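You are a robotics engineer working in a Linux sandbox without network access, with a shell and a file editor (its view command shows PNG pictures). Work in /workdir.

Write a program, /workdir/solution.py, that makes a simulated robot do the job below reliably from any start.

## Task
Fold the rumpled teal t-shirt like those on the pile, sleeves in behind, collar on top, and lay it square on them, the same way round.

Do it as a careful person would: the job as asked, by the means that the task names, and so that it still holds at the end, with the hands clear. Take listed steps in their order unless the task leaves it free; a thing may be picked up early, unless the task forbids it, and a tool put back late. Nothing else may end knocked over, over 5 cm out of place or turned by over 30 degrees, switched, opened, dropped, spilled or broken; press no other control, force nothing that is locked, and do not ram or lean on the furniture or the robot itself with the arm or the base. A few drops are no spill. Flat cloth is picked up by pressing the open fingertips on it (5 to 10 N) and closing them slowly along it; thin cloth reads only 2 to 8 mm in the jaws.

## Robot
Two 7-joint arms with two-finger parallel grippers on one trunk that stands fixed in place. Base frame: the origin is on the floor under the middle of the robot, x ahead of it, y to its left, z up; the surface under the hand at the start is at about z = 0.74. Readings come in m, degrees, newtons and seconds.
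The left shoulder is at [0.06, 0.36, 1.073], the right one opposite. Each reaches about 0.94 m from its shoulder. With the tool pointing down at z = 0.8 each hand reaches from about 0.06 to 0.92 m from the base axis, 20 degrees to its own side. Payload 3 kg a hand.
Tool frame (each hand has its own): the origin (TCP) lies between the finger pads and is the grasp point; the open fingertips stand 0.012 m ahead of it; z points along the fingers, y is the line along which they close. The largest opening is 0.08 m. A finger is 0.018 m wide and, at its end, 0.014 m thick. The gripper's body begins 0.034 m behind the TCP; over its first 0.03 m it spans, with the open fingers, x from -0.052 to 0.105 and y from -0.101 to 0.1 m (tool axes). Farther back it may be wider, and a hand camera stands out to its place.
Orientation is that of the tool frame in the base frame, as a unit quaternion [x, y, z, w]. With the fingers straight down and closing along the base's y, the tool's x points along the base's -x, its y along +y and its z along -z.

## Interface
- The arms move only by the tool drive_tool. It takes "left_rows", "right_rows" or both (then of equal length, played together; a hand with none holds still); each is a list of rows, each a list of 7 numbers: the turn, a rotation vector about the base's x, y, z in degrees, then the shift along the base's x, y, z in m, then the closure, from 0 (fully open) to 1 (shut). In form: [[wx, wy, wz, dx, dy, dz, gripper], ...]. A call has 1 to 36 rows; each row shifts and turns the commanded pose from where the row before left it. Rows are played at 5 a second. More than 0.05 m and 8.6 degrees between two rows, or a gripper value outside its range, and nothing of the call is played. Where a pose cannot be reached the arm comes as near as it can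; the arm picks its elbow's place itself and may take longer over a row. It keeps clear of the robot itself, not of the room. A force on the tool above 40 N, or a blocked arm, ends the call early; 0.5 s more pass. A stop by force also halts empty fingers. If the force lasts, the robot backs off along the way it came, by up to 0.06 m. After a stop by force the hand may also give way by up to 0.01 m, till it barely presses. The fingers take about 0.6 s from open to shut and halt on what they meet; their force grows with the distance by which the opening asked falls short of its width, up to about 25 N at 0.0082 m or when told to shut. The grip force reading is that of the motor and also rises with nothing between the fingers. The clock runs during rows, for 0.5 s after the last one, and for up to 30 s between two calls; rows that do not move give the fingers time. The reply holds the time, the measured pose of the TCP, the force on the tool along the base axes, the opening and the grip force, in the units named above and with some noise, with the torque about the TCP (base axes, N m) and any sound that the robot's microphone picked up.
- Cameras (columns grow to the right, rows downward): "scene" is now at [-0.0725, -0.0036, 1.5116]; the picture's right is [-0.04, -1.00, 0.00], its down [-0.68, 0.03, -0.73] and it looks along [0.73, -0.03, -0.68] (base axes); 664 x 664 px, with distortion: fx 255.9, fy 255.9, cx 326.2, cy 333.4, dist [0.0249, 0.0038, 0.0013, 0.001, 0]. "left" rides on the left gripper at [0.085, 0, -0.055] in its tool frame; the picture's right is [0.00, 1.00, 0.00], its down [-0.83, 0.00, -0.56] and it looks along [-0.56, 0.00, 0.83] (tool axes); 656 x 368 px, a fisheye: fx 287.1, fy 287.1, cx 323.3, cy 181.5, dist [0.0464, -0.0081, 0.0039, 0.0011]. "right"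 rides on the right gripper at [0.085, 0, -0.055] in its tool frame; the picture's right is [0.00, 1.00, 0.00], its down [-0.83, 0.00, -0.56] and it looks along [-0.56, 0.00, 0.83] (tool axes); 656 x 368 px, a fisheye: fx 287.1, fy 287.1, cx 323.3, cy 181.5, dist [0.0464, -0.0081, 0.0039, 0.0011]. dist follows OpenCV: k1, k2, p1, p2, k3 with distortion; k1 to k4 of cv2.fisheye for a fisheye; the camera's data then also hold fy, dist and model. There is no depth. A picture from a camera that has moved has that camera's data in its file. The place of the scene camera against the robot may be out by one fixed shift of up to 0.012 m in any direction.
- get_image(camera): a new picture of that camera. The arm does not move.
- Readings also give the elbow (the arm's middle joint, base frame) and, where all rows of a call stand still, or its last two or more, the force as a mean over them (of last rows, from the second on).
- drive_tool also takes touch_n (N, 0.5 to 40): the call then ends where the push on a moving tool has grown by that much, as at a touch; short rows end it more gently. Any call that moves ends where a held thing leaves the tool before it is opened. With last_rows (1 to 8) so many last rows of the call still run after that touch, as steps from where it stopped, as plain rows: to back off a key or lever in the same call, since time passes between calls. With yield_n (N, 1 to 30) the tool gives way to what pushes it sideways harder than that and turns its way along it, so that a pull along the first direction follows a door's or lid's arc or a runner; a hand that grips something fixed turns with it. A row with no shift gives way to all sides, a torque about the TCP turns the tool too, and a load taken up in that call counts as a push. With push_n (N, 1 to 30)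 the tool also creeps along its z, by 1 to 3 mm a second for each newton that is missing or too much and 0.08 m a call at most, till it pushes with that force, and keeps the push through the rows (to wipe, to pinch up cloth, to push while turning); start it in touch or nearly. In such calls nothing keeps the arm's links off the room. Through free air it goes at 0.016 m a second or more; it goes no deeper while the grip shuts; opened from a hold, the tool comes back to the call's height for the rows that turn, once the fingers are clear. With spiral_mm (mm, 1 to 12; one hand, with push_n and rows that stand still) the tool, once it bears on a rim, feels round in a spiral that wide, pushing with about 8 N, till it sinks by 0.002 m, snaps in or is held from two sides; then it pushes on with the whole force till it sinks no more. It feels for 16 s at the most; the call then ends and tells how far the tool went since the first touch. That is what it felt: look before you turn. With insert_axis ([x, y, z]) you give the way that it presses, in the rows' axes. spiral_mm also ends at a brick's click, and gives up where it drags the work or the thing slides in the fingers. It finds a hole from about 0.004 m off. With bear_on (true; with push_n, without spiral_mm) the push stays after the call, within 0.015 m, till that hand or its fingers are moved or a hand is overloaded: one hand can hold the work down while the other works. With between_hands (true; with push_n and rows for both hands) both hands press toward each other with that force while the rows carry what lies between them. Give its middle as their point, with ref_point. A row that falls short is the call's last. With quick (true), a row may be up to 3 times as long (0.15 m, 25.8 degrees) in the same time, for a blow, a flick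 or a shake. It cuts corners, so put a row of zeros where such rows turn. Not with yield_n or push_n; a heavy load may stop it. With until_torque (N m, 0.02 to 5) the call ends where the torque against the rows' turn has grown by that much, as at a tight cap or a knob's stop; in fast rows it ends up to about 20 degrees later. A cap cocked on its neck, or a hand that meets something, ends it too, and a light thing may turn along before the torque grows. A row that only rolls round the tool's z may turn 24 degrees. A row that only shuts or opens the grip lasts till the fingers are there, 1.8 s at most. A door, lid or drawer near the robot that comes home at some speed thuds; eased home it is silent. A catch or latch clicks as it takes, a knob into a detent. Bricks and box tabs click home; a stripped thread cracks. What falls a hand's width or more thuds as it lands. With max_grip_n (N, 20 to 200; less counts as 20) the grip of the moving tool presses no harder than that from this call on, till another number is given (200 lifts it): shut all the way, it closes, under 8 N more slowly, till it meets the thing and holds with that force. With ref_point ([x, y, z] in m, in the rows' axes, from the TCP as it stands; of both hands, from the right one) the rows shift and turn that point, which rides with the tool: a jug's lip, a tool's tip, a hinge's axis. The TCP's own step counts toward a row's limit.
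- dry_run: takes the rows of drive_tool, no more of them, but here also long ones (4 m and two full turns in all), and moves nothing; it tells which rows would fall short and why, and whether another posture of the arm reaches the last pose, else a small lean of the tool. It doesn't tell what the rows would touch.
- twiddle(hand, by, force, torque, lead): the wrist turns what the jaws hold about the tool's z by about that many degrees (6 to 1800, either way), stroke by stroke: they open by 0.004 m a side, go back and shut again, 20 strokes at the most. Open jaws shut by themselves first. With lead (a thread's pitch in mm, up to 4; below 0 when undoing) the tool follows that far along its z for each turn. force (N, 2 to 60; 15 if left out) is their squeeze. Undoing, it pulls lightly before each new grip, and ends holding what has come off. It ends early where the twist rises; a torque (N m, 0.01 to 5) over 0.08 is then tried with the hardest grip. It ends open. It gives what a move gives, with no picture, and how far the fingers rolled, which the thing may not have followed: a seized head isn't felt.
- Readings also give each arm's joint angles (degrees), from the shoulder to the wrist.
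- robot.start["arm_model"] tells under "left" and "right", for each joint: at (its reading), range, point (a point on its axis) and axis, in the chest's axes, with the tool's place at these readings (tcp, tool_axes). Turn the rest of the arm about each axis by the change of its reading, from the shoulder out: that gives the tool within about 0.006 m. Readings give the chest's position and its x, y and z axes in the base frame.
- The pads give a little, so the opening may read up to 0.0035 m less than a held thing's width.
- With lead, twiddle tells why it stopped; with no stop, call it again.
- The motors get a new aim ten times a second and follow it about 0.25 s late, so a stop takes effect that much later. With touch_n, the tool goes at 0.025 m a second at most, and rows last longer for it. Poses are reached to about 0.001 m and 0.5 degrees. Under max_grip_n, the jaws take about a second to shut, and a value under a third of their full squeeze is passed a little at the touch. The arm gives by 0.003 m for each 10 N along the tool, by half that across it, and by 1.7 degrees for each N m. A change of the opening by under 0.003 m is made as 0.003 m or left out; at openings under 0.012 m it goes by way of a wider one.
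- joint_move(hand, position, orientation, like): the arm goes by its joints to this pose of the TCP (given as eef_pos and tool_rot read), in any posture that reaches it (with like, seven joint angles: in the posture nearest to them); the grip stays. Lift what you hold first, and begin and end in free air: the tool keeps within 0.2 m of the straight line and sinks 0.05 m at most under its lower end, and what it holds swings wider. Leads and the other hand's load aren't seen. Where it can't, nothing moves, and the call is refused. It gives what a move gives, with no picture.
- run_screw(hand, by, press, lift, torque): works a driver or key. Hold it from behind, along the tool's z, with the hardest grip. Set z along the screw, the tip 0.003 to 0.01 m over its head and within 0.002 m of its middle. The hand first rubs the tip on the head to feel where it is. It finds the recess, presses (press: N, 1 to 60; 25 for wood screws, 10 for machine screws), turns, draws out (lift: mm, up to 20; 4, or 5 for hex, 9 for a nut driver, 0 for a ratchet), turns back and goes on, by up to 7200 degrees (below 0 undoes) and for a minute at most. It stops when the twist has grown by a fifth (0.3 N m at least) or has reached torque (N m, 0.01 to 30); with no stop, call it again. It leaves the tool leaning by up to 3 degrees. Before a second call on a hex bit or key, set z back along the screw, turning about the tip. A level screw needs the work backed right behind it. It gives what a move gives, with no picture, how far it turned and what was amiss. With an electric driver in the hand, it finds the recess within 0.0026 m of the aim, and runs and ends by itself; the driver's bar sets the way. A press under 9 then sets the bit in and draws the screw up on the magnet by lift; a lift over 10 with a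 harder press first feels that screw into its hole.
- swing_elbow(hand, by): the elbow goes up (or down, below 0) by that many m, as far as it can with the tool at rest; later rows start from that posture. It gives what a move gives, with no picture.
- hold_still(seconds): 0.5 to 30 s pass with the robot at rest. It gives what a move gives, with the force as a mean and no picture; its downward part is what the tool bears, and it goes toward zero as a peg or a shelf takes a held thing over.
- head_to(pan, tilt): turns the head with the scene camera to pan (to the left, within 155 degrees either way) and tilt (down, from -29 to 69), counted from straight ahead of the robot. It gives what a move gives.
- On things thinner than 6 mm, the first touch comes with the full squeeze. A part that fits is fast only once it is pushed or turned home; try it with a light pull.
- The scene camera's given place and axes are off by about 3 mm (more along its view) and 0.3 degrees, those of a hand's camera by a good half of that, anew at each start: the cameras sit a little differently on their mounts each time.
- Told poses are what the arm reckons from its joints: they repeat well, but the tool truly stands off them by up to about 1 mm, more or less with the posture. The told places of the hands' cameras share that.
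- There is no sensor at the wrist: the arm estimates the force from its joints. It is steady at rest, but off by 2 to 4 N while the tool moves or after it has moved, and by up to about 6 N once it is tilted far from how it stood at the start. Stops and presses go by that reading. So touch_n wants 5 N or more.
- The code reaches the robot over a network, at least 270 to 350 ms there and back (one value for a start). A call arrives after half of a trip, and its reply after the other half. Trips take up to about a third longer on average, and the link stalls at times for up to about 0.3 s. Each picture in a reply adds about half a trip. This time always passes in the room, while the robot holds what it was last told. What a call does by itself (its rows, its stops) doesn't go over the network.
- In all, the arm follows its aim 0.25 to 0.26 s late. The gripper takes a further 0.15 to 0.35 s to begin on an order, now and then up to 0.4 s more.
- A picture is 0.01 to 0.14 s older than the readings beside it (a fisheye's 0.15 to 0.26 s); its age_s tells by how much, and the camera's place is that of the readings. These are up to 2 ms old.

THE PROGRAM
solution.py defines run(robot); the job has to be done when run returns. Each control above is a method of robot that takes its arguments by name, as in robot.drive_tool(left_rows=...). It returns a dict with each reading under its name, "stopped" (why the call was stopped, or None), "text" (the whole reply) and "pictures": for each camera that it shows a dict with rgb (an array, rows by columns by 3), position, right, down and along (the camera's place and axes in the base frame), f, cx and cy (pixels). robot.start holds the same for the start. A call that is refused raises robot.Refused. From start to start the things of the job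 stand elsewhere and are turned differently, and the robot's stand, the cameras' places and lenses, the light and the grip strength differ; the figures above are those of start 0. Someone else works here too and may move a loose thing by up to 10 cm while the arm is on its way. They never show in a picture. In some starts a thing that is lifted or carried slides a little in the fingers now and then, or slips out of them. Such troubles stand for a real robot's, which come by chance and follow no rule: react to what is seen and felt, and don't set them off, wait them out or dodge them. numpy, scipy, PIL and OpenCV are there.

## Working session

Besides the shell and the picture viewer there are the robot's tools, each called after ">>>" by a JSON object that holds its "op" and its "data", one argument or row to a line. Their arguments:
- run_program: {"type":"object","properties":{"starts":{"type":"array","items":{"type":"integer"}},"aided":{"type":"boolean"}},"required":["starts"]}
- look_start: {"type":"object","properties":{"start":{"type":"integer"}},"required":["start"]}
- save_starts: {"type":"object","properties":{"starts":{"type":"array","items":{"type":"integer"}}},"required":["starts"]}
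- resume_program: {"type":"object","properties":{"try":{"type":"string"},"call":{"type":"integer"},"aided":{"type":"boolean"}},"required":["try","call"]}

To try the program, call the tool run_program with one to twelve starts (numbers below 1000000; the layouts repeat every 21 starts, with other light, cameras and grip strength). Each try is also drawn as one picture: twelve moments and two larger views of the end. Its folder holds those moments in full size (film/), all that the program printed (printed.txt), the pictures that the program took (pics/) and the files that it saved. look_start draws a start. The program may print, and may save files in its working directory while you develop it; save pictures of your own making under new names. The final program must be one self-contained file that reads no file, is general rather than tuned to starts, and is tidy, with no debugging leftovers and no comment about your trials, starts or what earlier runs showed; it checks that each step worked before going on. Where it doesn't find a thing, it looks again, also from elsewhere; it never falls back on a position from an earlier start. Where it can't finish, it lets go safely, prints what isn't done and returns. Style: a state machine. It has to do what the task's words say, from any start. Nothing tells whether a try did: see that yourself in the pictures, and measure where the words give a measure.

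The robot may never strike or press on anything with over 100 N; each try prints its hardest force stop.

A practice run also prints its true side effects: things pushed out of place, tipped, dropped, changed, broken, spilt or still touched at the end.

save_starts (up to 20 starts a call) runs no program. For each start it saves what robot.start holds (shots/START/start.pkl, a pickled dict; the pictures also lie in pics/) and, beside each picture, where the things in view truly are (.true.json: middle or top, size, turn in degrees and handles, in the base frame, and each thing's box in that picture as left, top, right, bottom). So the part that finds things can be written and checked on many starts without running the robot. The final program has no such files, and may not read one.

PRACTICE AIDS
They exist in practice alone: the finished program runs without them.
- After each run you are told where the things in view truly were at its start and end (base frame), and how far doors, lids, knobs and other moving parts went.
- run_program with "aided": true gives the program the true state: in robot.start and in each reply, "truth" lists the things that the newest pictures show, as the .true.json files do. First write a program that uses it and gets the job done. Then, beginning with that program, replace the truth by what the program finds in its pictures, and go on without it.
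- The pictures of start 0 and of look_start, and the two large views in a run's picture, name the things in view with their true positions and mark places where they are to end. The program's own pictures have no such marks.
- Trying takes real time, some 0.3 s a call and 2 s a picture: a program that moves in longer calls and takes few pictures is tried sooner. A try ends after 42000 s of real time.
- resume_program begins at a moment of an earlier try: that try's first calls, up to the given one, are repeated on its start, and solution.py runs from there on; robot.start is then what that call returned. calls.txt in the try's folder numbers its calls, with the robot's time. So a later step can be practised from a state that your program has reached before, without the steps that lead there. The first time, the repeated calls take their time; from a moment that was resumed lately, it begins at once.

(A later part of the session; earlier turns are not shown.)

```bash
cd /workdir/dev; cat src/b_vision.py
```

```text
# ---------------------------------------------------------------- seeing

CELL = 0.002
GRID_CORNER = np.array([1.15, 0.80])
GRID = GRID_CORNER - CELL * np.moveaxis(np.indices((400, 650)), 0, -1)


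def to_cells(points):
    return (GRID_CORNER - np.asarray(points)) / CELL


def project(picture, points):
    """Pixels at which points of the base frame show in a picture."""
    rays = points - np.asarray(picture['position'])
    x, y, z = (rays @ np.asarray(picture[axis]) for axis in ('right', 'down', 'along'))
    k = picture['dist']
    if picture['model'] == 'fisheye':
        r = np.hypot(x, y) + 1e-12
        a = np.arctan2(r, z)
        scale = a * (1 + a**2 * (k[0] + a**2 * (k[1] + a**2 * (k[2] + a**2 * k[3])))) / r
        u, v = x * scale, y * scale
    else:
        x, y = x / np.maximum(z, 1e-3), y / np.maximum(z, 1e-3)
        r2 = x * x + y * y
        scale = 1 + r2 * (k[0] + r2 * (k[1] + r2 * k[4]))
        u = x * scale + 2 * k[2] * x * y + k[3] * (r2 + 2 * x * x)
        v = y * scale + k[2] * (r2 + 2 * y * y) + 2 * k[3] * x * y
    return np.stack([picture['cx'] + picture['f'] * u, picture['cy'] + picture['fy'] * v], -1)


class TopView:
    """A picture redrawn as seen from above, true to scale at height z."""

    def __init__(self, picture, z):
        self.z, self.eye = z, np.asarray(picture['position'])
        pixels = project(picture, np.dstack([GRID, np.full(GRID.shape[:2], z)])).astype(np.float32)
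        rgb = cv2.remap(np.ascontiguousarray(picture['rgb']), pixels, None, cv2.INTER_LINEAR)
        self.rgb = cv2.GaussianBlur(rgb, (0, 0), 0.8).astype(np.float32)
        r, g, b = np.moveaxis(self.rgb, -1, 0)
        self.teal = (r < 0.7 * np.minimum(g, b) - 4) & (b > 0.7 * g) & (g > 0.7 * b)
        self.orange = (r > 1.2 * g + 10) & (r > 1.4 * b)

    def shadow(self, corners, top):
        """The cells that an upright box with this footprint hides."""
        lid = self.eye[:2] + (corners - self.eye[:2]) * (self.eye[2] - self.z) / (self.eye[2] - top)
        cells = np.round(to_cells(np.vstack([corners, lid]))[:, ::-1]).astype(np.int32)
        return cv2.fillConvexPoly(np.zeros(self.teal.shape, np.uint8), cv2.convexHull(cells), 1) > 0

    def print_near(self, guess, radius):
        """The middle of the orange print that lies nearest to a guess, or None."""
        labels, count = ndimage.label(ndimage.binary_dilation(self.orange, iterations=4))
        marks = [GRID[(labels == i + 1) & self.orange] for i in range(count)]
        middles = [mark.mean(0) for mark in marks if 2e-4 < len(mark) * CELL**2 < 3e-3]
        return min((m for m in middles if length(m - guess) < radius), key=lambda m: length(m - guess), default=None)

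    def cloths(self, allowed=True):
        """The teal patches of some size, the largest first."""
        labels, _ = ndimage.label(ndimage.binary_opening(self.teal & allowed))
        sizes = np.bincount(labels.ravel())[1:] * CELL**2
        return [Shape(ndimage.binary_fill_holes(labels == i + 1), self)
                for i in np.argsort(-sizes) if sizes[i] > 0.008]


class Shape:
    """The silhouette of a piece of cloth on the table."""

    def __init__(self, mask, view):
        self.mask, self.view = mask, view
        self.points = GRID[mask]
        self.centre = self.points.mean(0)
        self.area = len(self.points) * CELL**2
        contour = max(cv2.findContours(mask.astype(np.uint8), cv2.RETR_EXTERNAL, cv2.CHAIN_APPROX_NONE)[0], key=len)
        self.outline = GRID[contour[:, 0, 1], contour[:, 0, 0]]
        inside, outside = (cv2.distanceTransform(m.astype(np.uint8), cv2.DIST_L2, 5) for m in (mask, ~mask))
        self.depths = CELL * np.where(mask, inside - 0.5, 0.5 - outside)
        self.shows_print = (mask & view.orange).sum() * CELL**2 > 1e-4

    def depth(self, points, order=1):
        """How far points lie inside the outline; negative outside."""
        return ndimage.map_coordinates(self.depths, np.moveaxis(to_cells(points), -1, 0), order=order, mode='nearest')

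    def around(self, point, radius):
        return self.points[np.linalg.norm(self.points - point, axis=1) < radius]

    def farthest_from(self, point):
        return self.outline[np.argmax(np.linalg.norm(self.outline - point, axis=1))]

    def corner(self, guess, outward, radius=0.03):
        """The point of the outline near a guess that stands out most in a direction."""
        gaps = np.linalg.norm(self.outline - guess, axis=1)
        near = self.outline[gaps < max(radius, gaps.min() + CELL)]
        height = near @ outward
        return near[height > height.max() - CELL].mean(0)

    def inward(self, tip):
        return towards(tip, self.around(tip, 0.04).mean(0))


class Frame:
    """Where a flat shirt lies: its neck, the way down to its hem and the way out to one side."""

    def __init__(self, origin, down, out):
        self.origin, self.down, self.out = origin, down, out

    def to_table(self, points):
        return self.origin + np.asarray(points) @ np.array([self.out, self.down])

    def to_shirt(self, points):
        return (points - self.origin) @ np.array([self.out, self.down]).T


class Pattern:
    """A stretch of the flat shirt's outline, to be found in a silhouette."""

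    def __init__(self, corners):
        whole = np.vstack([HALF_SHIRT, HALF_SHIRT[::-1] * [-1, 1]]).astype(np.float32)
        probes = []
        for a, b in zip(corners, corners[1:]):
            across = 0.008 * left_of(towards(a, b))
            for p in np.linspace(a, b, round(length(b - a) / 0.012), endpoint=False):
                probes += [p - across, p, p + across]
        self.probes = np.array(probes)
        self.depths = np.array([cv2.pointPolygonTest(whole, tuple(p), True) for p in self.probes])

    def misfits(self, shape, poses, mirror, order=1):
        """Mean miss in m for each pose: where the cuff's top lies, and the bearing of the hem."""
        down = unit(poses[:, 2])[:, None]
        local = self.probes - CUFF_TOP
        points = poses[:, None, :2] + local[:, :1] * mirror * left_of(down) + local[:, 1:] * down
        return np.minimum(np.abs(shape.depth(points, order) - self.depths), 0.015).mean(1)

    def settle(self, shape, pose, mirror):
        steps = np.moveaxis(np.indices((3, 3, 3)), 0, -1).reshape(-1, 3) - 1
        for size in [4] * 4 + [2] * 4 + [1] * 4 + [0.5] * 3:
            poses = pose + steps * size * np.array([0.001, 0.001, 0.5])
            misfits = self.misfits(shape, poses, mirror)
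            pose = poses[np.argmin(misfits)]
        down = unit(pose[2])
        out = mirror * left_of(down)
        return misfits.min(), Frame(pose[:2] - CUFF_TOP[0] * out - CUFF_TOP[1] * down, down, out)

    def search(self, shape):
        """The best (misfit, frame) of each handedness at up to two places, the best first."""
        tips = shape.outline[::4]
        turns = np.arange(0, 360, 6)
        poses = np.column_stack([np.repeat(tips, len(turns), 0), np.tile(turns, len(tips))])
        found = []
        for mirror in (1, -1):
            misfits = self.misfits(shape, poses, mirror, order=0)
            for _ in range(2):
                best = poses[np.argmin(misfits)]
                found.append(self.settle(shape, best, mirror))
                misfits[np.linalg.norm(poses[:, :2] - best[:2], axis=1) < 0.05] = np.inf
        return sorted(found, key=lambda fit: fit[0])

    def refit(self, shape, frame):
        pose = np.append(frame.to_table(CUFF_TOP), bearing(frame.down))
        return self.settle(shape, pose, np.sign(frame.out @ left_of(frame.down)))


SLEEVE = Pattern([SHOULDER, CUFF_TOP, CUFF_LOW, ARMPIT, ARMPIT + [0, 0.07]])
WHOLE_SIDE = Pattern([NECK * [-1, 1], *HALF_SHIRT])


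class Side:
    """The top of a sleeve's cuff and the hem's corner below it."""

    def __init__(self, frame, cuff, hem):
        self.frame, self.cuff, self.hem = frame, cuff, hem


def end_of_seam(shape, frame):
    """Follows the outline down from an armpit to the hem's corner; None where there is none."""
    armpit = frame.to_table(ARMPIT)
    start = np.argmin(np.linalg.norm(shape.outline - armpit, axis=1))
    seams = [np.roll(shape.outline, -start, 0)[::way] for way in (1, -1)]
    seam = min(seams, key=lambda s: length(s[30] - (armpit + 0.06 * frame.down)))
    reach = np.linalg.norm(seam - armpit, axis=1)
    seam_length = HEM[1] - ARMPIT[1]
    seam = seam[:min(200, np.argmax(np.append(reach, 1) > seam_length + 0.045))]
    first = np.argmax(reach > seam_length - 0.055)
    if not 0 < first < len(seam):
        return None
    down = towards(armpit, seam[first])
    out = left_of(down) * np.sign(left_of(down) @ frame.out)
    last = first + np.argmax(seam[first:] @ (down + out))
    bulge = np.abs((seam[:last] - armpit) @ left_of(towards(armpit, seam[last]))).max()
    return seam[last] if first < last < len(seam) - 5 and bulge < 0.03 and down @ frame.down > 0.8 else None


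def find_sides(shape):
    """The sides of the shirt that show in its silhouette from the cuff to the hem."""
    sides = [Side(frame, shape.corner(frame.to_table(CUFF_TOP), frame.out, 0.015), end_of_seam(shape, frame))
             for misfit, frame in SLEEVE.search(shape) if misfit < 0.0045]
    return [side for side in sides if side.hem is not None]


def side_of_triangle(shape):
    """The side of a shirt that lies doubled along its diagonal: from the apex to the nearer end."""
    end = shape.farthest_from(shape.centre)
    ends = [end, shape.farthest_from(end)]
    apex = shape.outline[np.argmax(np.abs((shape.outline - end) @ left_of(towards(*ends))))]
    hem = min(ends, key=lambda point: length(point - apex))
    if shape.area < 0.07 or abs(length(hem - apex) - length(HEM - CUFF_TOP)) > 0.04:
        return []
    mirror = np.sign((apex - shape.centre) @ left_of(hem - apex))
    down = unit(bearing(hem - apex) + mirror * (bearing(HEM - CUFF_TOP) - 90))
    out = mirror * left_of(down)
    return [Side(Frame(apex - CUFF_TOP[0] * out - CUFF_TOP[1] * down, down, out), apex, hem)]


def edge_line(along, across, low, high, sign):
    """Straight line (slope, offset) through one long edge between low and high, and its waviness."""
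    stations = np.arange(low, high, 0.01)
    edge = np.array([sign * (np.max(sign * across[np.abs(along - s) < 0.005], initial=-1) + CELL / 2)
                     for s in stations])
    line = np.polyfit(stations, edge, 1)
    return line, np.abs(edge - np.polyval(line, stations)).max()


class Oblong:
    """A folded shirt as a rectangle; axis points from its foot to its head."""

    def __init__(self, shape, axis):
        for _ in range(3):
            along, across = ((shape.points - shape.centre) @ v for v in (axis, left_of(axis)))
            low, high = along.min() + 0.025, along.max() - 0.035
            (left, wavy_l), (right, wavy_r) = (edge_line(along, across, low, high, sign) for sign in (1, -1))
            self.axis = axis
            axis = unit(bearing(axis) + np.degrees(np.arctan((left[0] + right[0]) / 2)))
        self.across = left_of(self.axis)
        self.widths = np.polyval(left - right, [low, high])
        self.width, self.wavy = self.widths.mean(), max(wavy_l, wavy_r)
        middle = (left[1] + right[1]) / 2
        half = 0.35 * self.width
        foot, _ = edge_line(across, along, middle - half, middle + half, -1)
        start = np.polyval(foot, middle)
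        self.skew = np.degrees(np.arctan(foot[0]))
        self.length = along.max() + CELL / 2 - start
        self.foot = shape.centre + middle * self.across + start * self.axis
        self.centre = self.foot + self.axis * self.length / 2
        self.notch = along.max() - along[np.abs(across - middle) < 0.01].max(initial=-1)
        self.fill = shape.area / (self.width * self.length)

    def corners(self, margin=0.0):
        a, b = (self.length / 2 + margin) * self.axis, (self.width / 2 + margin) * self.across
        return self.centre + np.array([a + b, a - b, -a - b, b - a])


def as_folded_shirt(shape):
    """The oblong whose head is the side of a silhouette that has the neck's notch."""
    turn = cv2.minAreaRect(shape.outline.astype(np.float32))[2]
    return max((Oblong(shape, unit(turn + 90 * i)) for i in range(4)), key=lambda box: box.notch)


def print_height(pictures, guess):
    """The height at which two pictures from different places show a print at the same spot."""
    levels = (TABLE_Z, TABLE_Z + 0.06)
    spots = [[TopView(picture, z).print_near(guess, 0.12) for picture in pictures] for z in levels]
    if any(spot is None for pair in spots for spot in pair):
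        return None
    low, high = (first - second for first, second in spots)
    return levels[0] + (levels[1] - levels[0]) * (low @ (low - high)) / length(low - high)**2


def find_mat(view, shirt):
    """The near and the right edge of the even surface on which the shirt lies."""
    ring = (shirt.depths < -0.01) & (shirt.depths > -0.04)
    blue = view.rgb[..., 2] / np.median(view.rgb[ring][:, 2])
    blue[ndimage.binary_dilation(view.teal | shirt.mask, iterations=4)] = np.nan
    row, column = to_cells(shirt.centre).astype(int)
    edges = []
    for band, start in ((blue[:, column - 90:column + 90], row), (blue[row - 40:row + 90].T, column)):
        profile = np.ma.median(np.ma.masked_invalid(band[start:]), axis=1).filled(1)
        drop = profile[4:] / np.maximum(profile[:-4], 0.01)
        first = np.argmax(drop < 0.8)
        if drop[first] >= 0.8:
            return None
        edges.append(start + first + np.argmin(drop[first:first + 4]) + 2)
    return GRID_CORNER - CELL * np.array(edges)
```

```bash
cd /workdir/dev; cat src/c_arms.py
```

```text
# ---------------------------------------------------------------- moving
#
# A pose is [x, y, z, yaw, lean x, lean y, opening]: the tool points down, is turned by yaw
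# (0: camera toward the robot) and leans so that the fingers point along the lean (degrees).

XY, Z, YAW, LEAN, OPENING = slice(0, 2), 2, 3, slice(4, 6), 6
WIDE_OPEN = 0.08
TOUCH_Z = TABLE_Z + 0.015
POINT_DOWN = Rotation.from_quat([0, 1, 0, 0])
FULL_STRETCH = 0.703


class Interrupted(Exception):
    """A move did not go as planned."""


def pose(xy, z, yaw, lean=(0, 0), opening=0.0):
    return np.array([*xy, z, yaw, *lean, opening], float)


def changed(old, shift=(0, 0), up=0.0, turn=0.0, opening=None):
    new = old + [*shift, up, turn, 0, 0, 0]
    if opening is not None:
        new[OPENING] = opening
    return new


def leaning(lean):
    return Rotation.from_rotvec([lean[1], -lean[0], 0], degrees=True)


def rotation(p):
    return leaning(p[LEAN]) * Rotation.from_euler('z', p[YAW], degrees=True) * POINT_DOWN


def shoulder(hand):
    return np.array([0.06, 0.36 * SIDE[hand], 1.073])


def heading(hand, xy):
    return bearing(xy - shoulder(hand)[XY])


def fingers_axis(p):
    tilt = np.radians(length(p[LEAN]))
    return np.append(np.sin(tilt) * towards(0, p[LEAN]), -np.cos(tilt))


def wrist(p):
    return p[:3] - 0.207 * fingers_axis(p)


def stretch(hand, p):
    """Distance from the shoulder to the end of the forearm in this pose."""
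    axis, span = fingers_axis(p), wrist(p) - shoulder(hand)
    return np.hypot(span @ axis, length(span - (span @ axis) * axis) - 0.088)


def reaching(hand, xy, z, yaw, opening=0.0, least_lean=0):
    """A pose in the air that leans outward as far as the reach needs."""
    outward = unit(heading(hand, np.asarray(xy)))
    options = [pose(xy, z, yaw, tilt * outward, opening) for tilt in range(least_lean, 56, 2)]
    return min(options, key=lambda p: max(stretch(hand, p), FULL_STRETCH - 0.008))


def clearance(poses):
    """How far each wrist keeps from the other arm, seen from above."""
    gaps = []
    for hand in HANDS:
        own, base, other = wrist(poses[hand])[XY], shoulder(OTHER[hand])[XY], wrist(poses[OTHER[hand]])[XY]
        arm = towards(base, other)
        beside = SIDE[hand] * (own - base) @ left_of(arm)
        gaps.append(beside if (own - other) @ arm < 0 or beside < 0 else length(own - other))
    return min(gaps)


def rows_along(track):
    return [[*map(float, (rotation(b) * rotation(a).inv()).as_rotvec(degrees=True)), *map(float, b[:3] - a[:3]),
             float(np.clip(1 - b[OPENING] / WIDE_OPEN, 0, 1))] for a, b in zip(track, track[1:])]


class Arms:
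    """Both arms, driven from pose to pose."""

    def __init__(self, robot):
        self.robot, self.reading = robot, robot.start
        self.aim = {}
        for hand in HANDS:
            self.aim[hand] = pose((0, 0), 0, 0, opening=self.reading[hand + '_grip_width'])
            self.aim[hand] = self.measured(hand)

    def measured(self, hand):
        turned = Rotation.from_quat(self.reading[hand + '_tool_rot'])
        axis = turned.apply([0, 0, 1])
        lean = np.degrees(np.arccos(np.clip(-axis[2], -1, 1))) * towards(0, axis[XY])
        yaw = bearing((leaning(lean).inv() * turned).apply([-1, 0, 0]))
        aim, position = self.aim[hand], self.reading[hand + '_eef_pos']
        return pose(position[:2], position[2], aim[YAW] + wrap(yaw - aim[YAW]), lean, aim[OPENING])

    def holds(self, hand):
        return self.aim[hand][OPENING] == 0 and self.reading[hand + '_grip_width'] > 0.0008

    def holding(self):
        return [hand for hand in HANDS if self.holds(hand)]

    def plan(self, legs):
        """The poses of each hand, row by row. A leg maps hands to poses, and 'step' to m a row."""
        tracks = {hand: [self.aim[hand]] for hand in HANDS if any(hand in leg for leg in legs)}
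        for leg in legs:
            moves = {hand: leg.get(hand, track[-1]) - track[-1] for hand, track in tracks.items()}
            count = max(max(length(move[:3]) / leg.get('step', 0.049), length(move[3:6]) / 8.4)
                        for move in moves.values())
            count = max(leg.get('rows', 1), int(np.ceil(count - 1e-6)))
            for hand, track in tracks.items():
                track.extend(track[-1] + np.outer(np.arange(1, count + 1) / count, moves[hand]))
        return tracks

    def play(self, tracks, **options):
        """Drives along the tracks and returns why that was stopped, or None."""
        for first in range(0, len(next(iter(tracks.values()))) - 1, 36):
            rows = {}
            for hand, track in tracks.items():
                part = track[first:first + 37]
                rows[hand + '_rows'] = rows_along(part)
                self.aim[hand] = changed(part[-1], opening=round(part[-1][OPENING], 4))
            self.reading = self.robot.drive_tool(**rows, **options)
            if self.reading['stopped']:
                self.aim.update({hand: self.measured(hand) for hand in tracks})
                return self.reading['stopped']
        return None

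    def can_reach(self, *legs):
        """Whether the arms could go through these legs without falling short or meeting each other."""
        tracks = self.plan(legs)
        count = len(next(iter(tracks.values())))
        picks = np.unique(np.linspace(0, count - 1, 25).round().astype(int))
        rows = {hand + '_rows': rows_along([track[i] for i in picks]) for hand, track in tracks.items()}
        return 'every row is in reach' in self.robot.dry_run(**rows)['text']

    def set_elbow(self, hand, inward, slack=12):
        """Swings the elbow round, with the tool at rest, till the upper arm is rolled inward by some degrees."""
        joints, aim = np.array(self.reading[hand + '_joint angles']), self.aim[hand]
        if abs(joints[2] + inward) > slack:
            joints[[0, 2, 4]] = -SIDE[hand] * heading(hand, aim[XY]) + 0.65 * inward, -inward, 0.6 * inward
            self.reading = self.robot.joint_move(hand=hand, position=aim[:3].tolist(), like=joints.tolist(),
                                                 orientation=rotation(aim).as_quat().tolist())
            if self.reading['stopped']:
                self.aim[hand] = self.measured(hand)
                raise Interrupted(self.reading['stopped'])

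    def move(self, *legs):
        """Moves leg by leg and makes sure that the hands arrive and keep what they hold."""
        tracks = self.plan(legs)
        carrying = [hand for hand in self.holding() if hand not in tracks or tracks[hand][-1][OPENING] < 1e-6]
        stopped = self.play(tracks)
        if stopped:
            raise Interrupted(stopped)
        for hand in tracks:
            aim, actual = self.aim[hand], self.measured(hand)
            miss = length(aim[:3] - actual[:3])
            if miss > 0.006 or length(aim[3:6] - actual[3:6]) > 3:
                self.aim[hand] = actual
            if miss > 0.025:
                raise Interrupted(f'the {hand} hand fell short by {miss:.3f} m')
        if not all(self.holds(hand) for hand in carrying):
            raise Interrupted('the cloth slipped out of the fingers')

    def pinch(self, hands, floor=TOUCH_Z):
        """Presses the open fingertips on the cloth below them and shuts them along it."""
        for hand in hands:
            down = changed(self.aim[hand], up=floor - 0.008 - self.aim[hand][Z])
            self.play(self.plan([{hand: down, 'step': 0.005}]), touch_n=6)
        pressed = {hand: changed(self.aim[hand], up=-0.0015, turn=0.2, opening=0.75 * self.aim[hand][OPENING]) for hand in hands}
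        shut = {hand: changed(pressed[hand], turn=0.6, opening=0) for hand in hands}
        rested = {hand: changed(shut[hand], turn=-0.8) for hand in hands}
        self.play(self.plan([pressed, {**shut, 'rows': 3}, {**rested, 'rows': 2}]))
        return all(self.holds(hand) for hand in hands)

    def releasing(self, poses, opening=0.03, shift=(0, 0)):
        """Legs that open the fingers at these poses and lift them clear of the cloth."""
        opened = {hand: changed(p, turn=0.6, opening=opening) for hand, p in poses.items()}
        return [{**opened, 'rows': 2},
                {**{hand: changed(p, shift, up=0.003) for hand, p in opened.items()}, 'rows': 2},
                {hand: changed(p, shift, up=0.06) for hand, p in opened.items()} | {'step': 0.03}]
```

```bash
cd /workdir/dev; cat src/d_job.py
```

```text
# ---------------------------------------------------------------- the job

CUFF_HOLD = np.array([0.232, 0.124])
HEM_HOLD = np.array([0.141, 0.394])
TIP_OPENING = 0.04
SIDE_OPENING = 0.035
BISECT = False
FLIP = True
CREASE_LOSS = 0.005
HEM_NARROWER = 0.0
HEM_SHORT = 0.03
PACKET_OPENING = 0.05
PACKET_LEAN = 30
PACKET_DRAG = 0.025
LONG_HOLD = 0.42
TIME_LIMIT = 600


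def arch(start, end, z_start, z_end, height):
    """Places (xy, z) over which a held edge is turned from start to end."""
    return [(start + share * (end - start), z_start + share * (z_end - z_start) + rise * height)
            for share, rise in ((0.15, 0.5), (0.5, 1.0), (0.8, 0.5), (1.0, 0.0))]


class Job:
    """A state machine: each state is a method that returns the next one."""

    def __init__(self, robot):
        self.robot, self.arms = robot, Arms(robot)
        self.pile, self.pile_top = None, TABLE_Z + 0.042
        self.near, self.right = None, None
        self.shirt = None
        self.stage = 'loose'
        self.trailed = 0

    def run(self):
        state = self.survey
        while state:
            self.note('state', state.__name__)
            try:
                state = state()
            except (Interrupted, self.robot.Refused) as why:
                self.note('interrupted', why)
                state = self.recover

    def note(self, *words):
        pass

    # ---- helpers

    @property
    def left(self):
        """The left end of the free part of the mat."""
        return self.pile.corners()[:, 1].min()

    @property
    def middle(self):
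        return (self.left + self.right) / 2

    def picture(self, camera):
        return self.robot.get_image(camera=camera)['pictures'][camera]

    def resting(self, hand):
        y = self.left - 0.04 if hand == 'left' else -0.34
        return pose((self.near - 0.02, y), 1.0, -SIDE[hand] * 50, opening=WIDE_OPEN)

    def looking(self, y):
        return pose((self.near + 0.11, y), 1.1, 0, (-8, 0), WIDE_OPEN)

    def see_shirt(self, hand, z=TABLE_Z + 0.005):
        """Takes a picture, notes where the pile stands now and finds the shirt's silhouette."""
        picture = self.picture(hand)
        for cloth in TopView(picture, TABLE_Z + 0.02).cloths():
            if cloth.shows_print and length(cloth.centre - self.pile.centre) < 0.15:
                box = as_folded_shirt(cloth)
                same = abs(box.length - self.pile.length) < 0.015 and abs(box.width - self.pile.width) < 0.025
                if same and length(box.centre - self.pile.centre) > 0.015:
                    self.pile = box
        view = TopView(picture, z)
        free = ~view.shadow(self.pile.corners(0.008), self.pile_top) & (GRID[..., 1] > self.right - 0.03)
        self.shirt = next(iter(view.cloths(free)), None)
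        return self.shirt

    def clear_of_pile(self, p):
        body = p[:3] + rotation(p).apply([[x, y, -0.034] for x, y in ((0.105, 0), (0, 0.1), (0, -0.1))])
        beside = np.abs((body[:, XY] - self.pile.centre) @ np.array([self.pile.axis, self.pile.across]).T)
        over = (beside < np.array([self.pile.length, self.pile.width]) / 2 + 0.005).all(1)
        return not (over & (body[:, Z] < self.pile_top + 0.003)).any()

    def pinch_options(self, hand, point, pleat, opening):
        """(cost, pose) of the ways to pinch at a point, with the pleat running along a bearing."""
        ahead = heading(hand, point)
        options = []
        for yaw in wrap(pleat) + np.arange(-390, 391, 15):
            if -190 < SIDE[hand] * (yaw - ahead) < 100:
                for tilt in (0, 10, 19):
                    p = pose(point, TOUCH_Z, yaw, tilt * unit(yaw), opening)
                    if stretch(hand, p) < FULL_STRETCH and self.clear_of_pile(p):
                        askew = abs(wrap(2 * (yaw - pleat))) / 2
                        options.append((askew + 0.25 * abs(yaw - ahead + 40 * SIDE[hand]) + 0.3 * tilt, p))
        return sorted(options, key=lambda option: option[0])

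    def pair_option(self, targets, opening):
        """The cheapest (cost, poses) in which both hands pinch their (point, pleat), or None."""
        left, right = (self.pinch_options(hand, *targets[hand], opening)[:25] for hand in HANDS)
        pairs = sorted(((a[0] + b[0], {'left': a[1], 'right': b[1]}) for a in left for b in right), key=lambda x: x[0])
        return next((pair for pair in pairs if apart(pair[1])), None)

    def on_mat(self, point, inward):
        """A point to pinch, moved into the cloth until there is table under it."""
        for _ in range(10):
            if point[0] > self.near - 0.004 and point[1] > self.right + 0.004:
                break
            point = point + 0.005 * inward
        return point

    def grab(self, poses, clearance=0.022, before=()):
        """Brings the hands over the poses and pinches there."""
        self.arms.move(*before, {hand: changed(p, up=clearance + 0.05) for hand, p in poses.items()},
                       {hand: changed(p, up=clearance) for hand, p in poses.items()})
        return self.arms.pinch(list(poses))

    def let_go(self, hands):
        self.arms.move(*self.arms.releasing({hand: self.arms.aim[hand] for hand in hands}))

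    # ---- states

    def survey(self):
        """Finds the pile, the shirt and the edges of the mat."""
        for x, y in ((0.64, 0.08), (0.6, 0.22), (0.6, -0.05)):
            self.arms.move({'left': pose((x, y), 1.1, 0, (-8, 0), WIDE_OPEN),
                            'right': pose((0.5, -0.35), 1.02, 50, opening=WIDE_OPEN)}, {})
            picture = self.picture('left')
            cloths = [cloth for cloth in TopView(picture, TABLE_Z + 0.02).cloths() if cloth.area > 0.02]
            piles = [(as_folded_shirt(cloth), cloth) for cloth in cloths if cloth.shows_print]
            piles = [(box, cloth) for box, cloth in piles if box.wavy < 0.012 and box.fill > 0.88]
            if not piles or len(cloths) < 2:
                continue
            self.pile, stack = piles[0]
            self.shirt = next(cloth for cloth in cloths if cloth is not stack)
            edges = find_mat(TopView(picture, TABLE_Z), self.shirt)
            if edges is not None:
                self.near, self.right = edges
                self.note('pile', self.pile.centre, bearing(self.pile.axis), 'mat', edges)
                return self.choose
        print('Not done: the shirt and its pile were not found.')
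        return None

    def inspect(self):
        """Looks at the shirt from above with the hands out of the way."""
        self.arms.move({'right': self.resting('right'), 'left': self.looking(self.middle)}, {})
        if self.see_shirt('left', TABLE_Z + {'strip': 0.008, 'packet': 0.012}.get(self.stage, 0.005)) is None:
            print('Not done: the shirt is out of sight.')
            return None
        return self.choose

    def choose(self):
        """Goes on with the next fold if the last one is good, else opens the shirt out again."""
        if self.arms.reading['time'] > TIME_LIMIT:
            print('Not done: the shirt could not be folded in time.')
            return None
        stage, self.stage = self.stage, 'loose'
        sides = find_sides(self.shirt)
        self.note('stage', stage, 'area', self.shirt.area, 'sides', [(s.misfit, s.cuff, s.hem) for s in sides])
        if stage == 'one side' and self.one_side_is_folded(sides):
            return self.fold_near_side
        if stage == 'strip' and self.strip_is_neat():
            return self.fold_in_half
        if stage == 'packet' and self.packet_is_neat():
            return self.lay_on_pile
        for side in sides:
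            self.side_hold = self.hold_for(side)
            if self.side_hold:
                return self.take_side
        return self.take_tip

    def take_tip(self):
        """Picks the shirt up by the part that sticks out most."""
        outline = self.shirt.outline
        for tip in outline[np.argsort(-np.linalg.norm(outline - self.shirt.centre, axis=1))[::5]]:
            inward = self.shirt.inward(tip)
            point = self.on_mat(tip + 0.018 * inward, inward)
            options = [(cost - 100 * SIDE[hand] * (point[1] - self.middle), hand, p) for hand in HANDS
                       for cost, p in self.pinch_options(hand, point, bearing(inward), 0.05)[:1]]
            if options:
                break
        else:
            print('Not done: the shirt is out of reach.')
            return None
        _, self.lead, p = min(options, key=lambda option: option[0])
        other = OTHER[self.lead]
        if not self.grab({self.lead: p}, 0.035, [{other: self.resting(other), self.lead: pose(point, 0.98, p[YAW], p[LEAN], 0.05)}]
                         if self.lead == 'right' else []):
            return self.recover
        self.trailed = 0
        return self.trail

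    def trail(self):
        """Hangs the shirt from one hand, trails it over the mat and takes its far tip with the other."""
        lead, free, aim = self.lead, OTHER[self.lead], self.arms.aim
        side, yaw = SIDE[lead], -SIDE[lead] * 60
        start = np.array([self.near + 0.06, self.middle - 0.19 * side])
        end = np.array([min(self.near + 0.3, 0.85), self.middle + 0.26 * side])
        legs = self.arms.releasing({free: aim[free]}) if aim[free][Z] < 0.9 else []
        self.arms.move(*legs, {lead: changed(aim[lead], up=0.12), free: self.resting(free)},
                       {lead: reaching(lead, start, 1.25, yaw), free: changed(self.resting(free), (-0.1, 0))},
                       {lead: reaching(lead, start + 0.75 * (end - start), 0.84, yaw)},
                       {lead: reaching(lead, end, 0.8, yaw), free: self.resting(free)},
                       {free: self.looking(self.middle - 0.12 * side)}, {})
        self.trailed += 1
        for _ in range(3):
            if self.see_shirt(free) is None:
                return self.recover
            tip = self.shirt.farthest_from(end)
            inward = self.shirt.inward(tip)
            point = self.on_mat(tip + 0.016 * inward, inward)
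            options = [p for _, p in self.pinch_options(free, point, bearing(inward), TIP_OPENING)
                       if apart({lead: aim[lead], free: p})]
            self.note('length', length(point - end))
            if not options:
                return self.recover
            if self.grab({free: options[0]}):
                self.lead, self.span = free, length(point - end)
                return self.spread if self.span > LONG_HOLD or self.trailed >= 4 else self.trail
            self.arms.move(*self.arms.releasing({free: aim[free]}), {free: self.looking(self.middle - 0.12 * side)}, {})
        return self.recover

    def spread(self):
        """Stretches the shirt between both hands and draws it over the table's edge onto the mat."""
        y = max(0.02, self.right + 0.27)

        def both(x, z, span, yaw):
            return {hand: reaching(hand, (x, y + SIDE[hand] * span / 2), z, -SIDE[hand] * yaw) for hand in HANDS}

        self.arms.move({hand: changed(self.arms.aim[hand], up=0.1) for hand in HANDS},
                       both(self.near + 0.08, 1.12, self.span - 0.02, 70), both(self.near - 0.08, 1.14, self.span - 0.02, 70))
        self.arms.play(self.arms.plan([both(self.near - 0.08, 1.14, self.span + 0.08, 70) | {'step': 0.005}]), touch_n=5)
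        span = self.arms.aim['left'][1] - self.arms.aim['right'][1] - 0.01
        self.note('span', self.span, span)
        far = both(min(self.near + 0.32, 0.86), 0.785, span, 40)
        self.arms.move(both(self.near - 0.12, 0.85, span, 70), both(self.near - 0.02, 0.79, span, 70),
                       both(self.near + 0.2, 0.785, span, 60), far, *self.arms.releasing(far))
        return self.inspect

    def side_targets(self, side):
        """Where to pinch the sleeve and the hem of one side, and how the pleats shall run."""
        down = towards(side.frame.to_table(ARMPIT), side.hem)
        out = left_of(down) * np.sign(left_of(down) @ side.frame.out)
        cuff_in, hem_in = -side.frame.out, -(down + out) / np.sqrt(2)
        return [(self.on_mat(corner + inset * inward, inward), bearing(inward if BISECT else down))
                for corner, inset, inward in ((side.cuff, 0.018, cuff_in), (side.hem, 0.02, hem_in))]

    def hold_for(self, side):
        """The hand for the sleeve and the poses in which both hands pinch this side, or None."""
        cuff, hem = self.side_targets(side)
        options = []
        for hand in HANDS:
            option = self.pair_option({hand: cuff, OTHER[hand]: hem}, SIDE_OPENING)
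            if option:
                options.append((option[0] - 300 * SIDE[hand] * (cuff[0][1] - hem[0][1]), hand, option[1]))
        return min(options, key=lambda option: option[0])[1:] if options else None

    def take_side(self):
        """Pinches a sleeve and the hem's corner below it."""
        self.sleeve_hand, poses = self.side_hold
        return self.fold_far_side if self.grab(poses) else self.recover

    def fold_far_side(self):
        """Draws the shirt flat onto the mat by one side, and turns that side over if its back is up."""
        aim, sleeve, hem = self.arms.aim, self.sleeve_hand, OTHER[self.sleeve_hand]
        yaws = {}
        for hand in HANDS:
            twist = aim[hand][YAW] - bearing(aim[OTHER[hand]][XY] - aim[hand][XY])
            yaws[hand] = -SIDE[hand] * (90 if abs(wrap(twist)) < 120 else -70)
        lead, span = CUFF_HOLD[0] - HEM_HOLD[0], HEM_HOLD[1] - CUFF_HOLD[1]
        y = max(0.02, self.right + 0.27) if sleeve == 'right' else 0.02
        centre = max(self.near + 0.225, 0.76)
        crease = self.pile_width / 2 + CREASE_LOSS

        def both(hem_x, hem_z, sleeve_x, sleeve_z, least_lean=0):
            return {hand: reaching(hand, (x, y + SIDE[hand] * span / 2), z, yaws[hand], least_lean=least_lean)
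                    for hand, x, z in ((hem, hem_x, hem_z), (sleeve, sleeve_x, sleeve_z))}

        gap = self.near - 0.1
        self.arms.move({hand: changed(aim[hand], up=0.08) for hand in HANDS},
                       both(self.near + 0.05, 1.13, self.near + 0.05, 1.13 + lead), both(gap, 1.17, gap, 1.17 + lead))
        self.note('hang')
        self.arms.move(both(gap - 0.02, 0.86, gap - 0.02, 0.86 + lead), both(self.near - 0.01, 0.8, self.near + 0.075, 0.85),
                       both(centre + 0.01, 0.8, centre + 0.09, 0.84), both(centre + 0.115, 0.82, centre + 0.12, 0.945) | {'step': 0.035})
        view = TopView(self.picture('scene'), TABLE_Z + 0.005)
        seen = view.cloths(~view.shadow(self.pile.corners(0.02), self.pile_top) & (GRID[..., 1] > self.right - 0.03))
        face_up = bool(seen) and seen[0].shows_print
        self.note('face up', face_up, 'yaws', yaws, 'sleeve', sleeve)
        hem_crease = crease - HEM_NARROWER
        end = both(centre + 2 * hem_crease - HEM_HOLD[0], 0.768, centre + 2 * crease - CUFF_HOLD[0], 0.768, 14)
        self.arms.move(both(centre + crease - 0.01, 0.8, centre + crease - 0.015, 0.875, 14) | {'step': 0.03},
                       end | {'step': 0.03}, *self.arms.releasing(end, shift=(-0.01, 0)))
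        self.stage = 'loose' if face_up and FLIP else 'one side'
        return self.inspect

    @property
    def pile_width(self):
        return 0.185

    def one_side_is_folded(self, sides):
        """Whether the near half lies flat and the far side's crease runs straight beside the neck."""
        for side in sides:
            if side.frame.out[0] > -0.8:
                continue
            misfit, frame = WHOLE_SIDE.refit(self.shirt, side.frame)
            out, down = frame.to_shirt(self.shirt.points).T
            line, wavy = edge_line(down, out, 0.05, 0.37, -1)
            offsets = -np.polyval(line, [0.05, 0.37])
            self.note('one side', 'misfit', misfit, 'crease', offsets, 'wavy', wavy, 'hem', frame.to_shirt(side.hem), 'cuff', frame.to_shirt(side.cuff), 'origin', frame.origin, bearing(frame.down))
            if misfit < 0.006 and np.abs(offsets - self.pile_width / 2).max() < 0.05 and wavy < 0.025:
                ends = frame.to_table([[np.polyval(line, v), v] for v in (0.0, HEM[1])])
                along = towards(*ends)
                self.side = side
                self.crease = Frame(ends[0], along, left_of(along) * np.sign(left_of(along) @ frame.out))
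                return True
        return False

    def fold_near_side(self):
        """Draws the shirt to the near edge of the mat and turns its near side over."""
        self.collar_way = way = -np.sign(self.crease.down[1])
        sleeve = 'left' if way > 0 else 'right'
        targets = dict(zip((sleeve, OTHER[sleeve]), self.side_targets(self.side)))
        option = self.pair_option(targets, SIDE_OPENING)
        if option is None or not self.grab(option[1]):
            return self.recover
        hem_y = (-0.135 if self.near > 0.545 else -0.155) if way > 0 else min(0.225, self.left - 0.125)
        far_x = max(self.near + 0.003, 0.53) + self.pile_width
        goal = Frame(np.array([far_x, hem_y + way * HEM[1]]), np.array([0, -way]), np.array([-1, 0]))
        legs = [{'step': 0.01}, {'step': 0.035}] + [{'step': 0.04} for _ in range(4)]
        for hand, (point, _) in targets.items():
            held, aim = self.crease.to_shirt(point), self.arms.aim[hand]
            flap = held[0] - self.pile_width - CREASE_LOSS + (0 if hand == sleeve else HEM_NARROWER)
            start, end = goal.to_table(held), goal.to_table(held - [2 * flap, 0])
            places = [(point - [0.008, 0], 0.763), (start, 0.765)] + arch(start, end, 0.76, 0.772, 0.85 * flap)
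            self.note(hand, 'held', held, 'flap', flap)
            for leg, (xy, z) in zip(legs, places):
                leg[hand] = reaching(hand, xy, z, aim[YAW])
        self.arms.move(*legs, *self.arms.releasing({hand: legs[-1][hand] for hand in HANDS}, shift=(0.01, 0)))
        self.stage = 'strip'
        return self.inspect

    def strip_is_neat(self):
        self.box = box = Oblong(self.shirt, np.array([0, self.collar_way]))
        self.note('strip', 'centre', box.centre, bearing(box.axis), 'widths', box.widths, 'length', box.length, 'wavy', box.wavy, 'skew', box.skew, 'notch', box.notch)
        return np.abs(box.widths - self.pile_width).max() < 0.06 and abs(box.length - HEM[1]) < 0.05

    def fold_in_half(self):
        """Carries the hem over to the collar."""
        box = self.box
        far = box.across * np.sign(box.across[0])
        travel = box.length - HEM_SHORT - 2 * 0.018

        def leaning_apart(hand, xy, z, opening=0.0):
            yaws = (-85, -100, -70, -115, -55, -130, -40) if hand == 'left' else (50, 35)
            options = [pose(xy, z, yaw, 19 * unit(yaw), opening) for yaw in yaws]
            return min(options, key=lambda p: max(stretch(hand, p), FULL_STRETCH - 0.003) - self.clear_of_pile(p))

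        poses = {}
        for hand in HANDS:
            outward = towards(0, SIDE[hand] * far - box.axis)
            corner = self.shirt.corner(box.foot + SIDE[hand] * far * box.widths[0] / 2, outward)
            poses[hand] = leaning_apart(hand, corner - 0.022 * outward, TOUCH_Z, SIDE_OPENING)
        if not self.grab(poses):
            return self.recover
        legs = [{'step': 0.025}] + [{'step': 0.04} for _ in range(3)]
        for hand, p in poses.items():
            for leg, (xy, z) in zip(legs, arch(p[XY], p[XY] + travel * box.axis, 0.76, 0.778, 0.42 * travel)):
                leg[hand] = leaning_apart(hand, xy, z)
        self.arms.move(*legs, *self.arms.releasing({hand: legs[-1][hand] for hand in HANDS}, shift=0.006 * box.axis))
        self.stage = 'packet'
        return self.inspect

    def packet_is_neat(self):
        self.box = box = Oblong(self.shirt, self.box.axis)
        self.note('packet', 'centre', box.centre, bearing(box.axis), 'widths', box.widths, 'length', box.length, 'wavy', box.wavy, 'skew', box.skew, 'fill', box.fill)
        return abs(box.width - self.pile_width) < 0.06 and abs(box.length - self.pile.length) < 0.06

    def lay_on_pile(self):
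        """Lifts the folded shirt by its fold and lays it on the pile, front up."""
        box, pile = self.box, self.pile
        turn = wrap(bearing(pile.axis) - bearing(-box.axis))
        yaws = [yaw for yaw in bearing(box.across) + np.arange(-360, 361, 180) if -190 < yaw < 70 and -185 < yaw + turn < 115]
        yaw = min(yaws, key=lambda a: abs(a + 40))
        grip = pose(box.foot + (PACKET_OPENING / 2 - 0.007) * box.axis, TOUCH_Z, yaw, opening=PACKET_OPENING)
        if not self.grab({'left': grip}, 0.035):
            return self.recover
        hang = box.length + 0.01
        lean = PACKET_LEAN * pile.axis
        end = pile.foot + 0.012 * pile.axis
        over = end + (box.length + PACKET_DRAG) * pile.axis

        def at(xy, z):
            p = pose(xy, z, yaw + turn, lean)
            return p if stretch('left', p) < FULL_STRETCH - 0.005 else reaching('left', xy, z, yaw + turn)

        self.arms.move({'left': changed(grip, 0.01 * box.axis, 0.03, opening=0), 'step': 0.015},
                       {'left': reaching('left', grip[XY] + 0.8 * box.length * box.axis, TABLE_Z + hang + 0.01, yaw), 'step': 0.035},
                       {'left': reaching('left', grip[XY] + 0.9 * box.length * box.axis, self.pile_top + hang + 0.035, yaw), 'step': 0.025})
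        self.note('lifted')
        self.arms.move({'left': at(over, self.pile_top + hang + 0.03), 'step': 0.03}, {'rows': 2})
        self.note('over')
        last = {'left': at(end, self.pile_top + 0.025)}
        self.arms.move({'left': at(over, self.pile_top + hang - 0.005), 'step': 0.02},
                       {'left': at(end + 0.03 * pile.axis, self.pile_top + 0.04), 'step': 0.03}, last | {'step': 0.015})
        self.note('laid')
        self.arms.move(*self.arms.releasing(last, shift=-0.01 * pile.axis))
        return self.verify

    def verify(self):
        self.arms.move({'left': pose(self.pile.centre - [0.05, 0.02], 1.03, 0, (-8, 0), WIDE_OPEN)}, {})
        self.picture('left')
        self.arms.move({'left': self.looking(self.middle + 0.1)}, {})
        self.picture('left')
        return None

    def recover(self):
        """Puts down over the mat whatever is held, opens the hands and starts again from a look."""
        arms = self.arms
        holding = arms.holding()
        if holding and min(arms.aim[hand][0] for hand in holding) < self.near + 0.1 or any(arms.aim[hand][Z] > 0.85 for hand in holding):
            centre = np.mean([arms.aim[hand][XY] for hand in holding], 0)
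            shift = np.array([self.near + 0.2, self.middle]) - centre
            for z in (1.0, 0.82):
                legs = {hand: reaching(hand, arms.aim[hand][XY] + shift * (z == 1.0), z, arms.aim[hand][YAW]) if hand in holding
                        else self.resting(hand) for hand in HANDS}
                arms.play(arms.plan([legs]))
        low = {hand: arms.aim[hand] for hand in HANDS if arms.aim[hand][Z] < 0.9}
        if low:
            arms.play(arms.plan(arms.releasing(low)))
        self.setbacks = getattr(self, 'setbacks', 0) + 1
        if self.setbacks > 8:
            print('Not done: too many setbacks.')
            return None
        return self.inspect


def run(robot):
    Job(robot).run()
```

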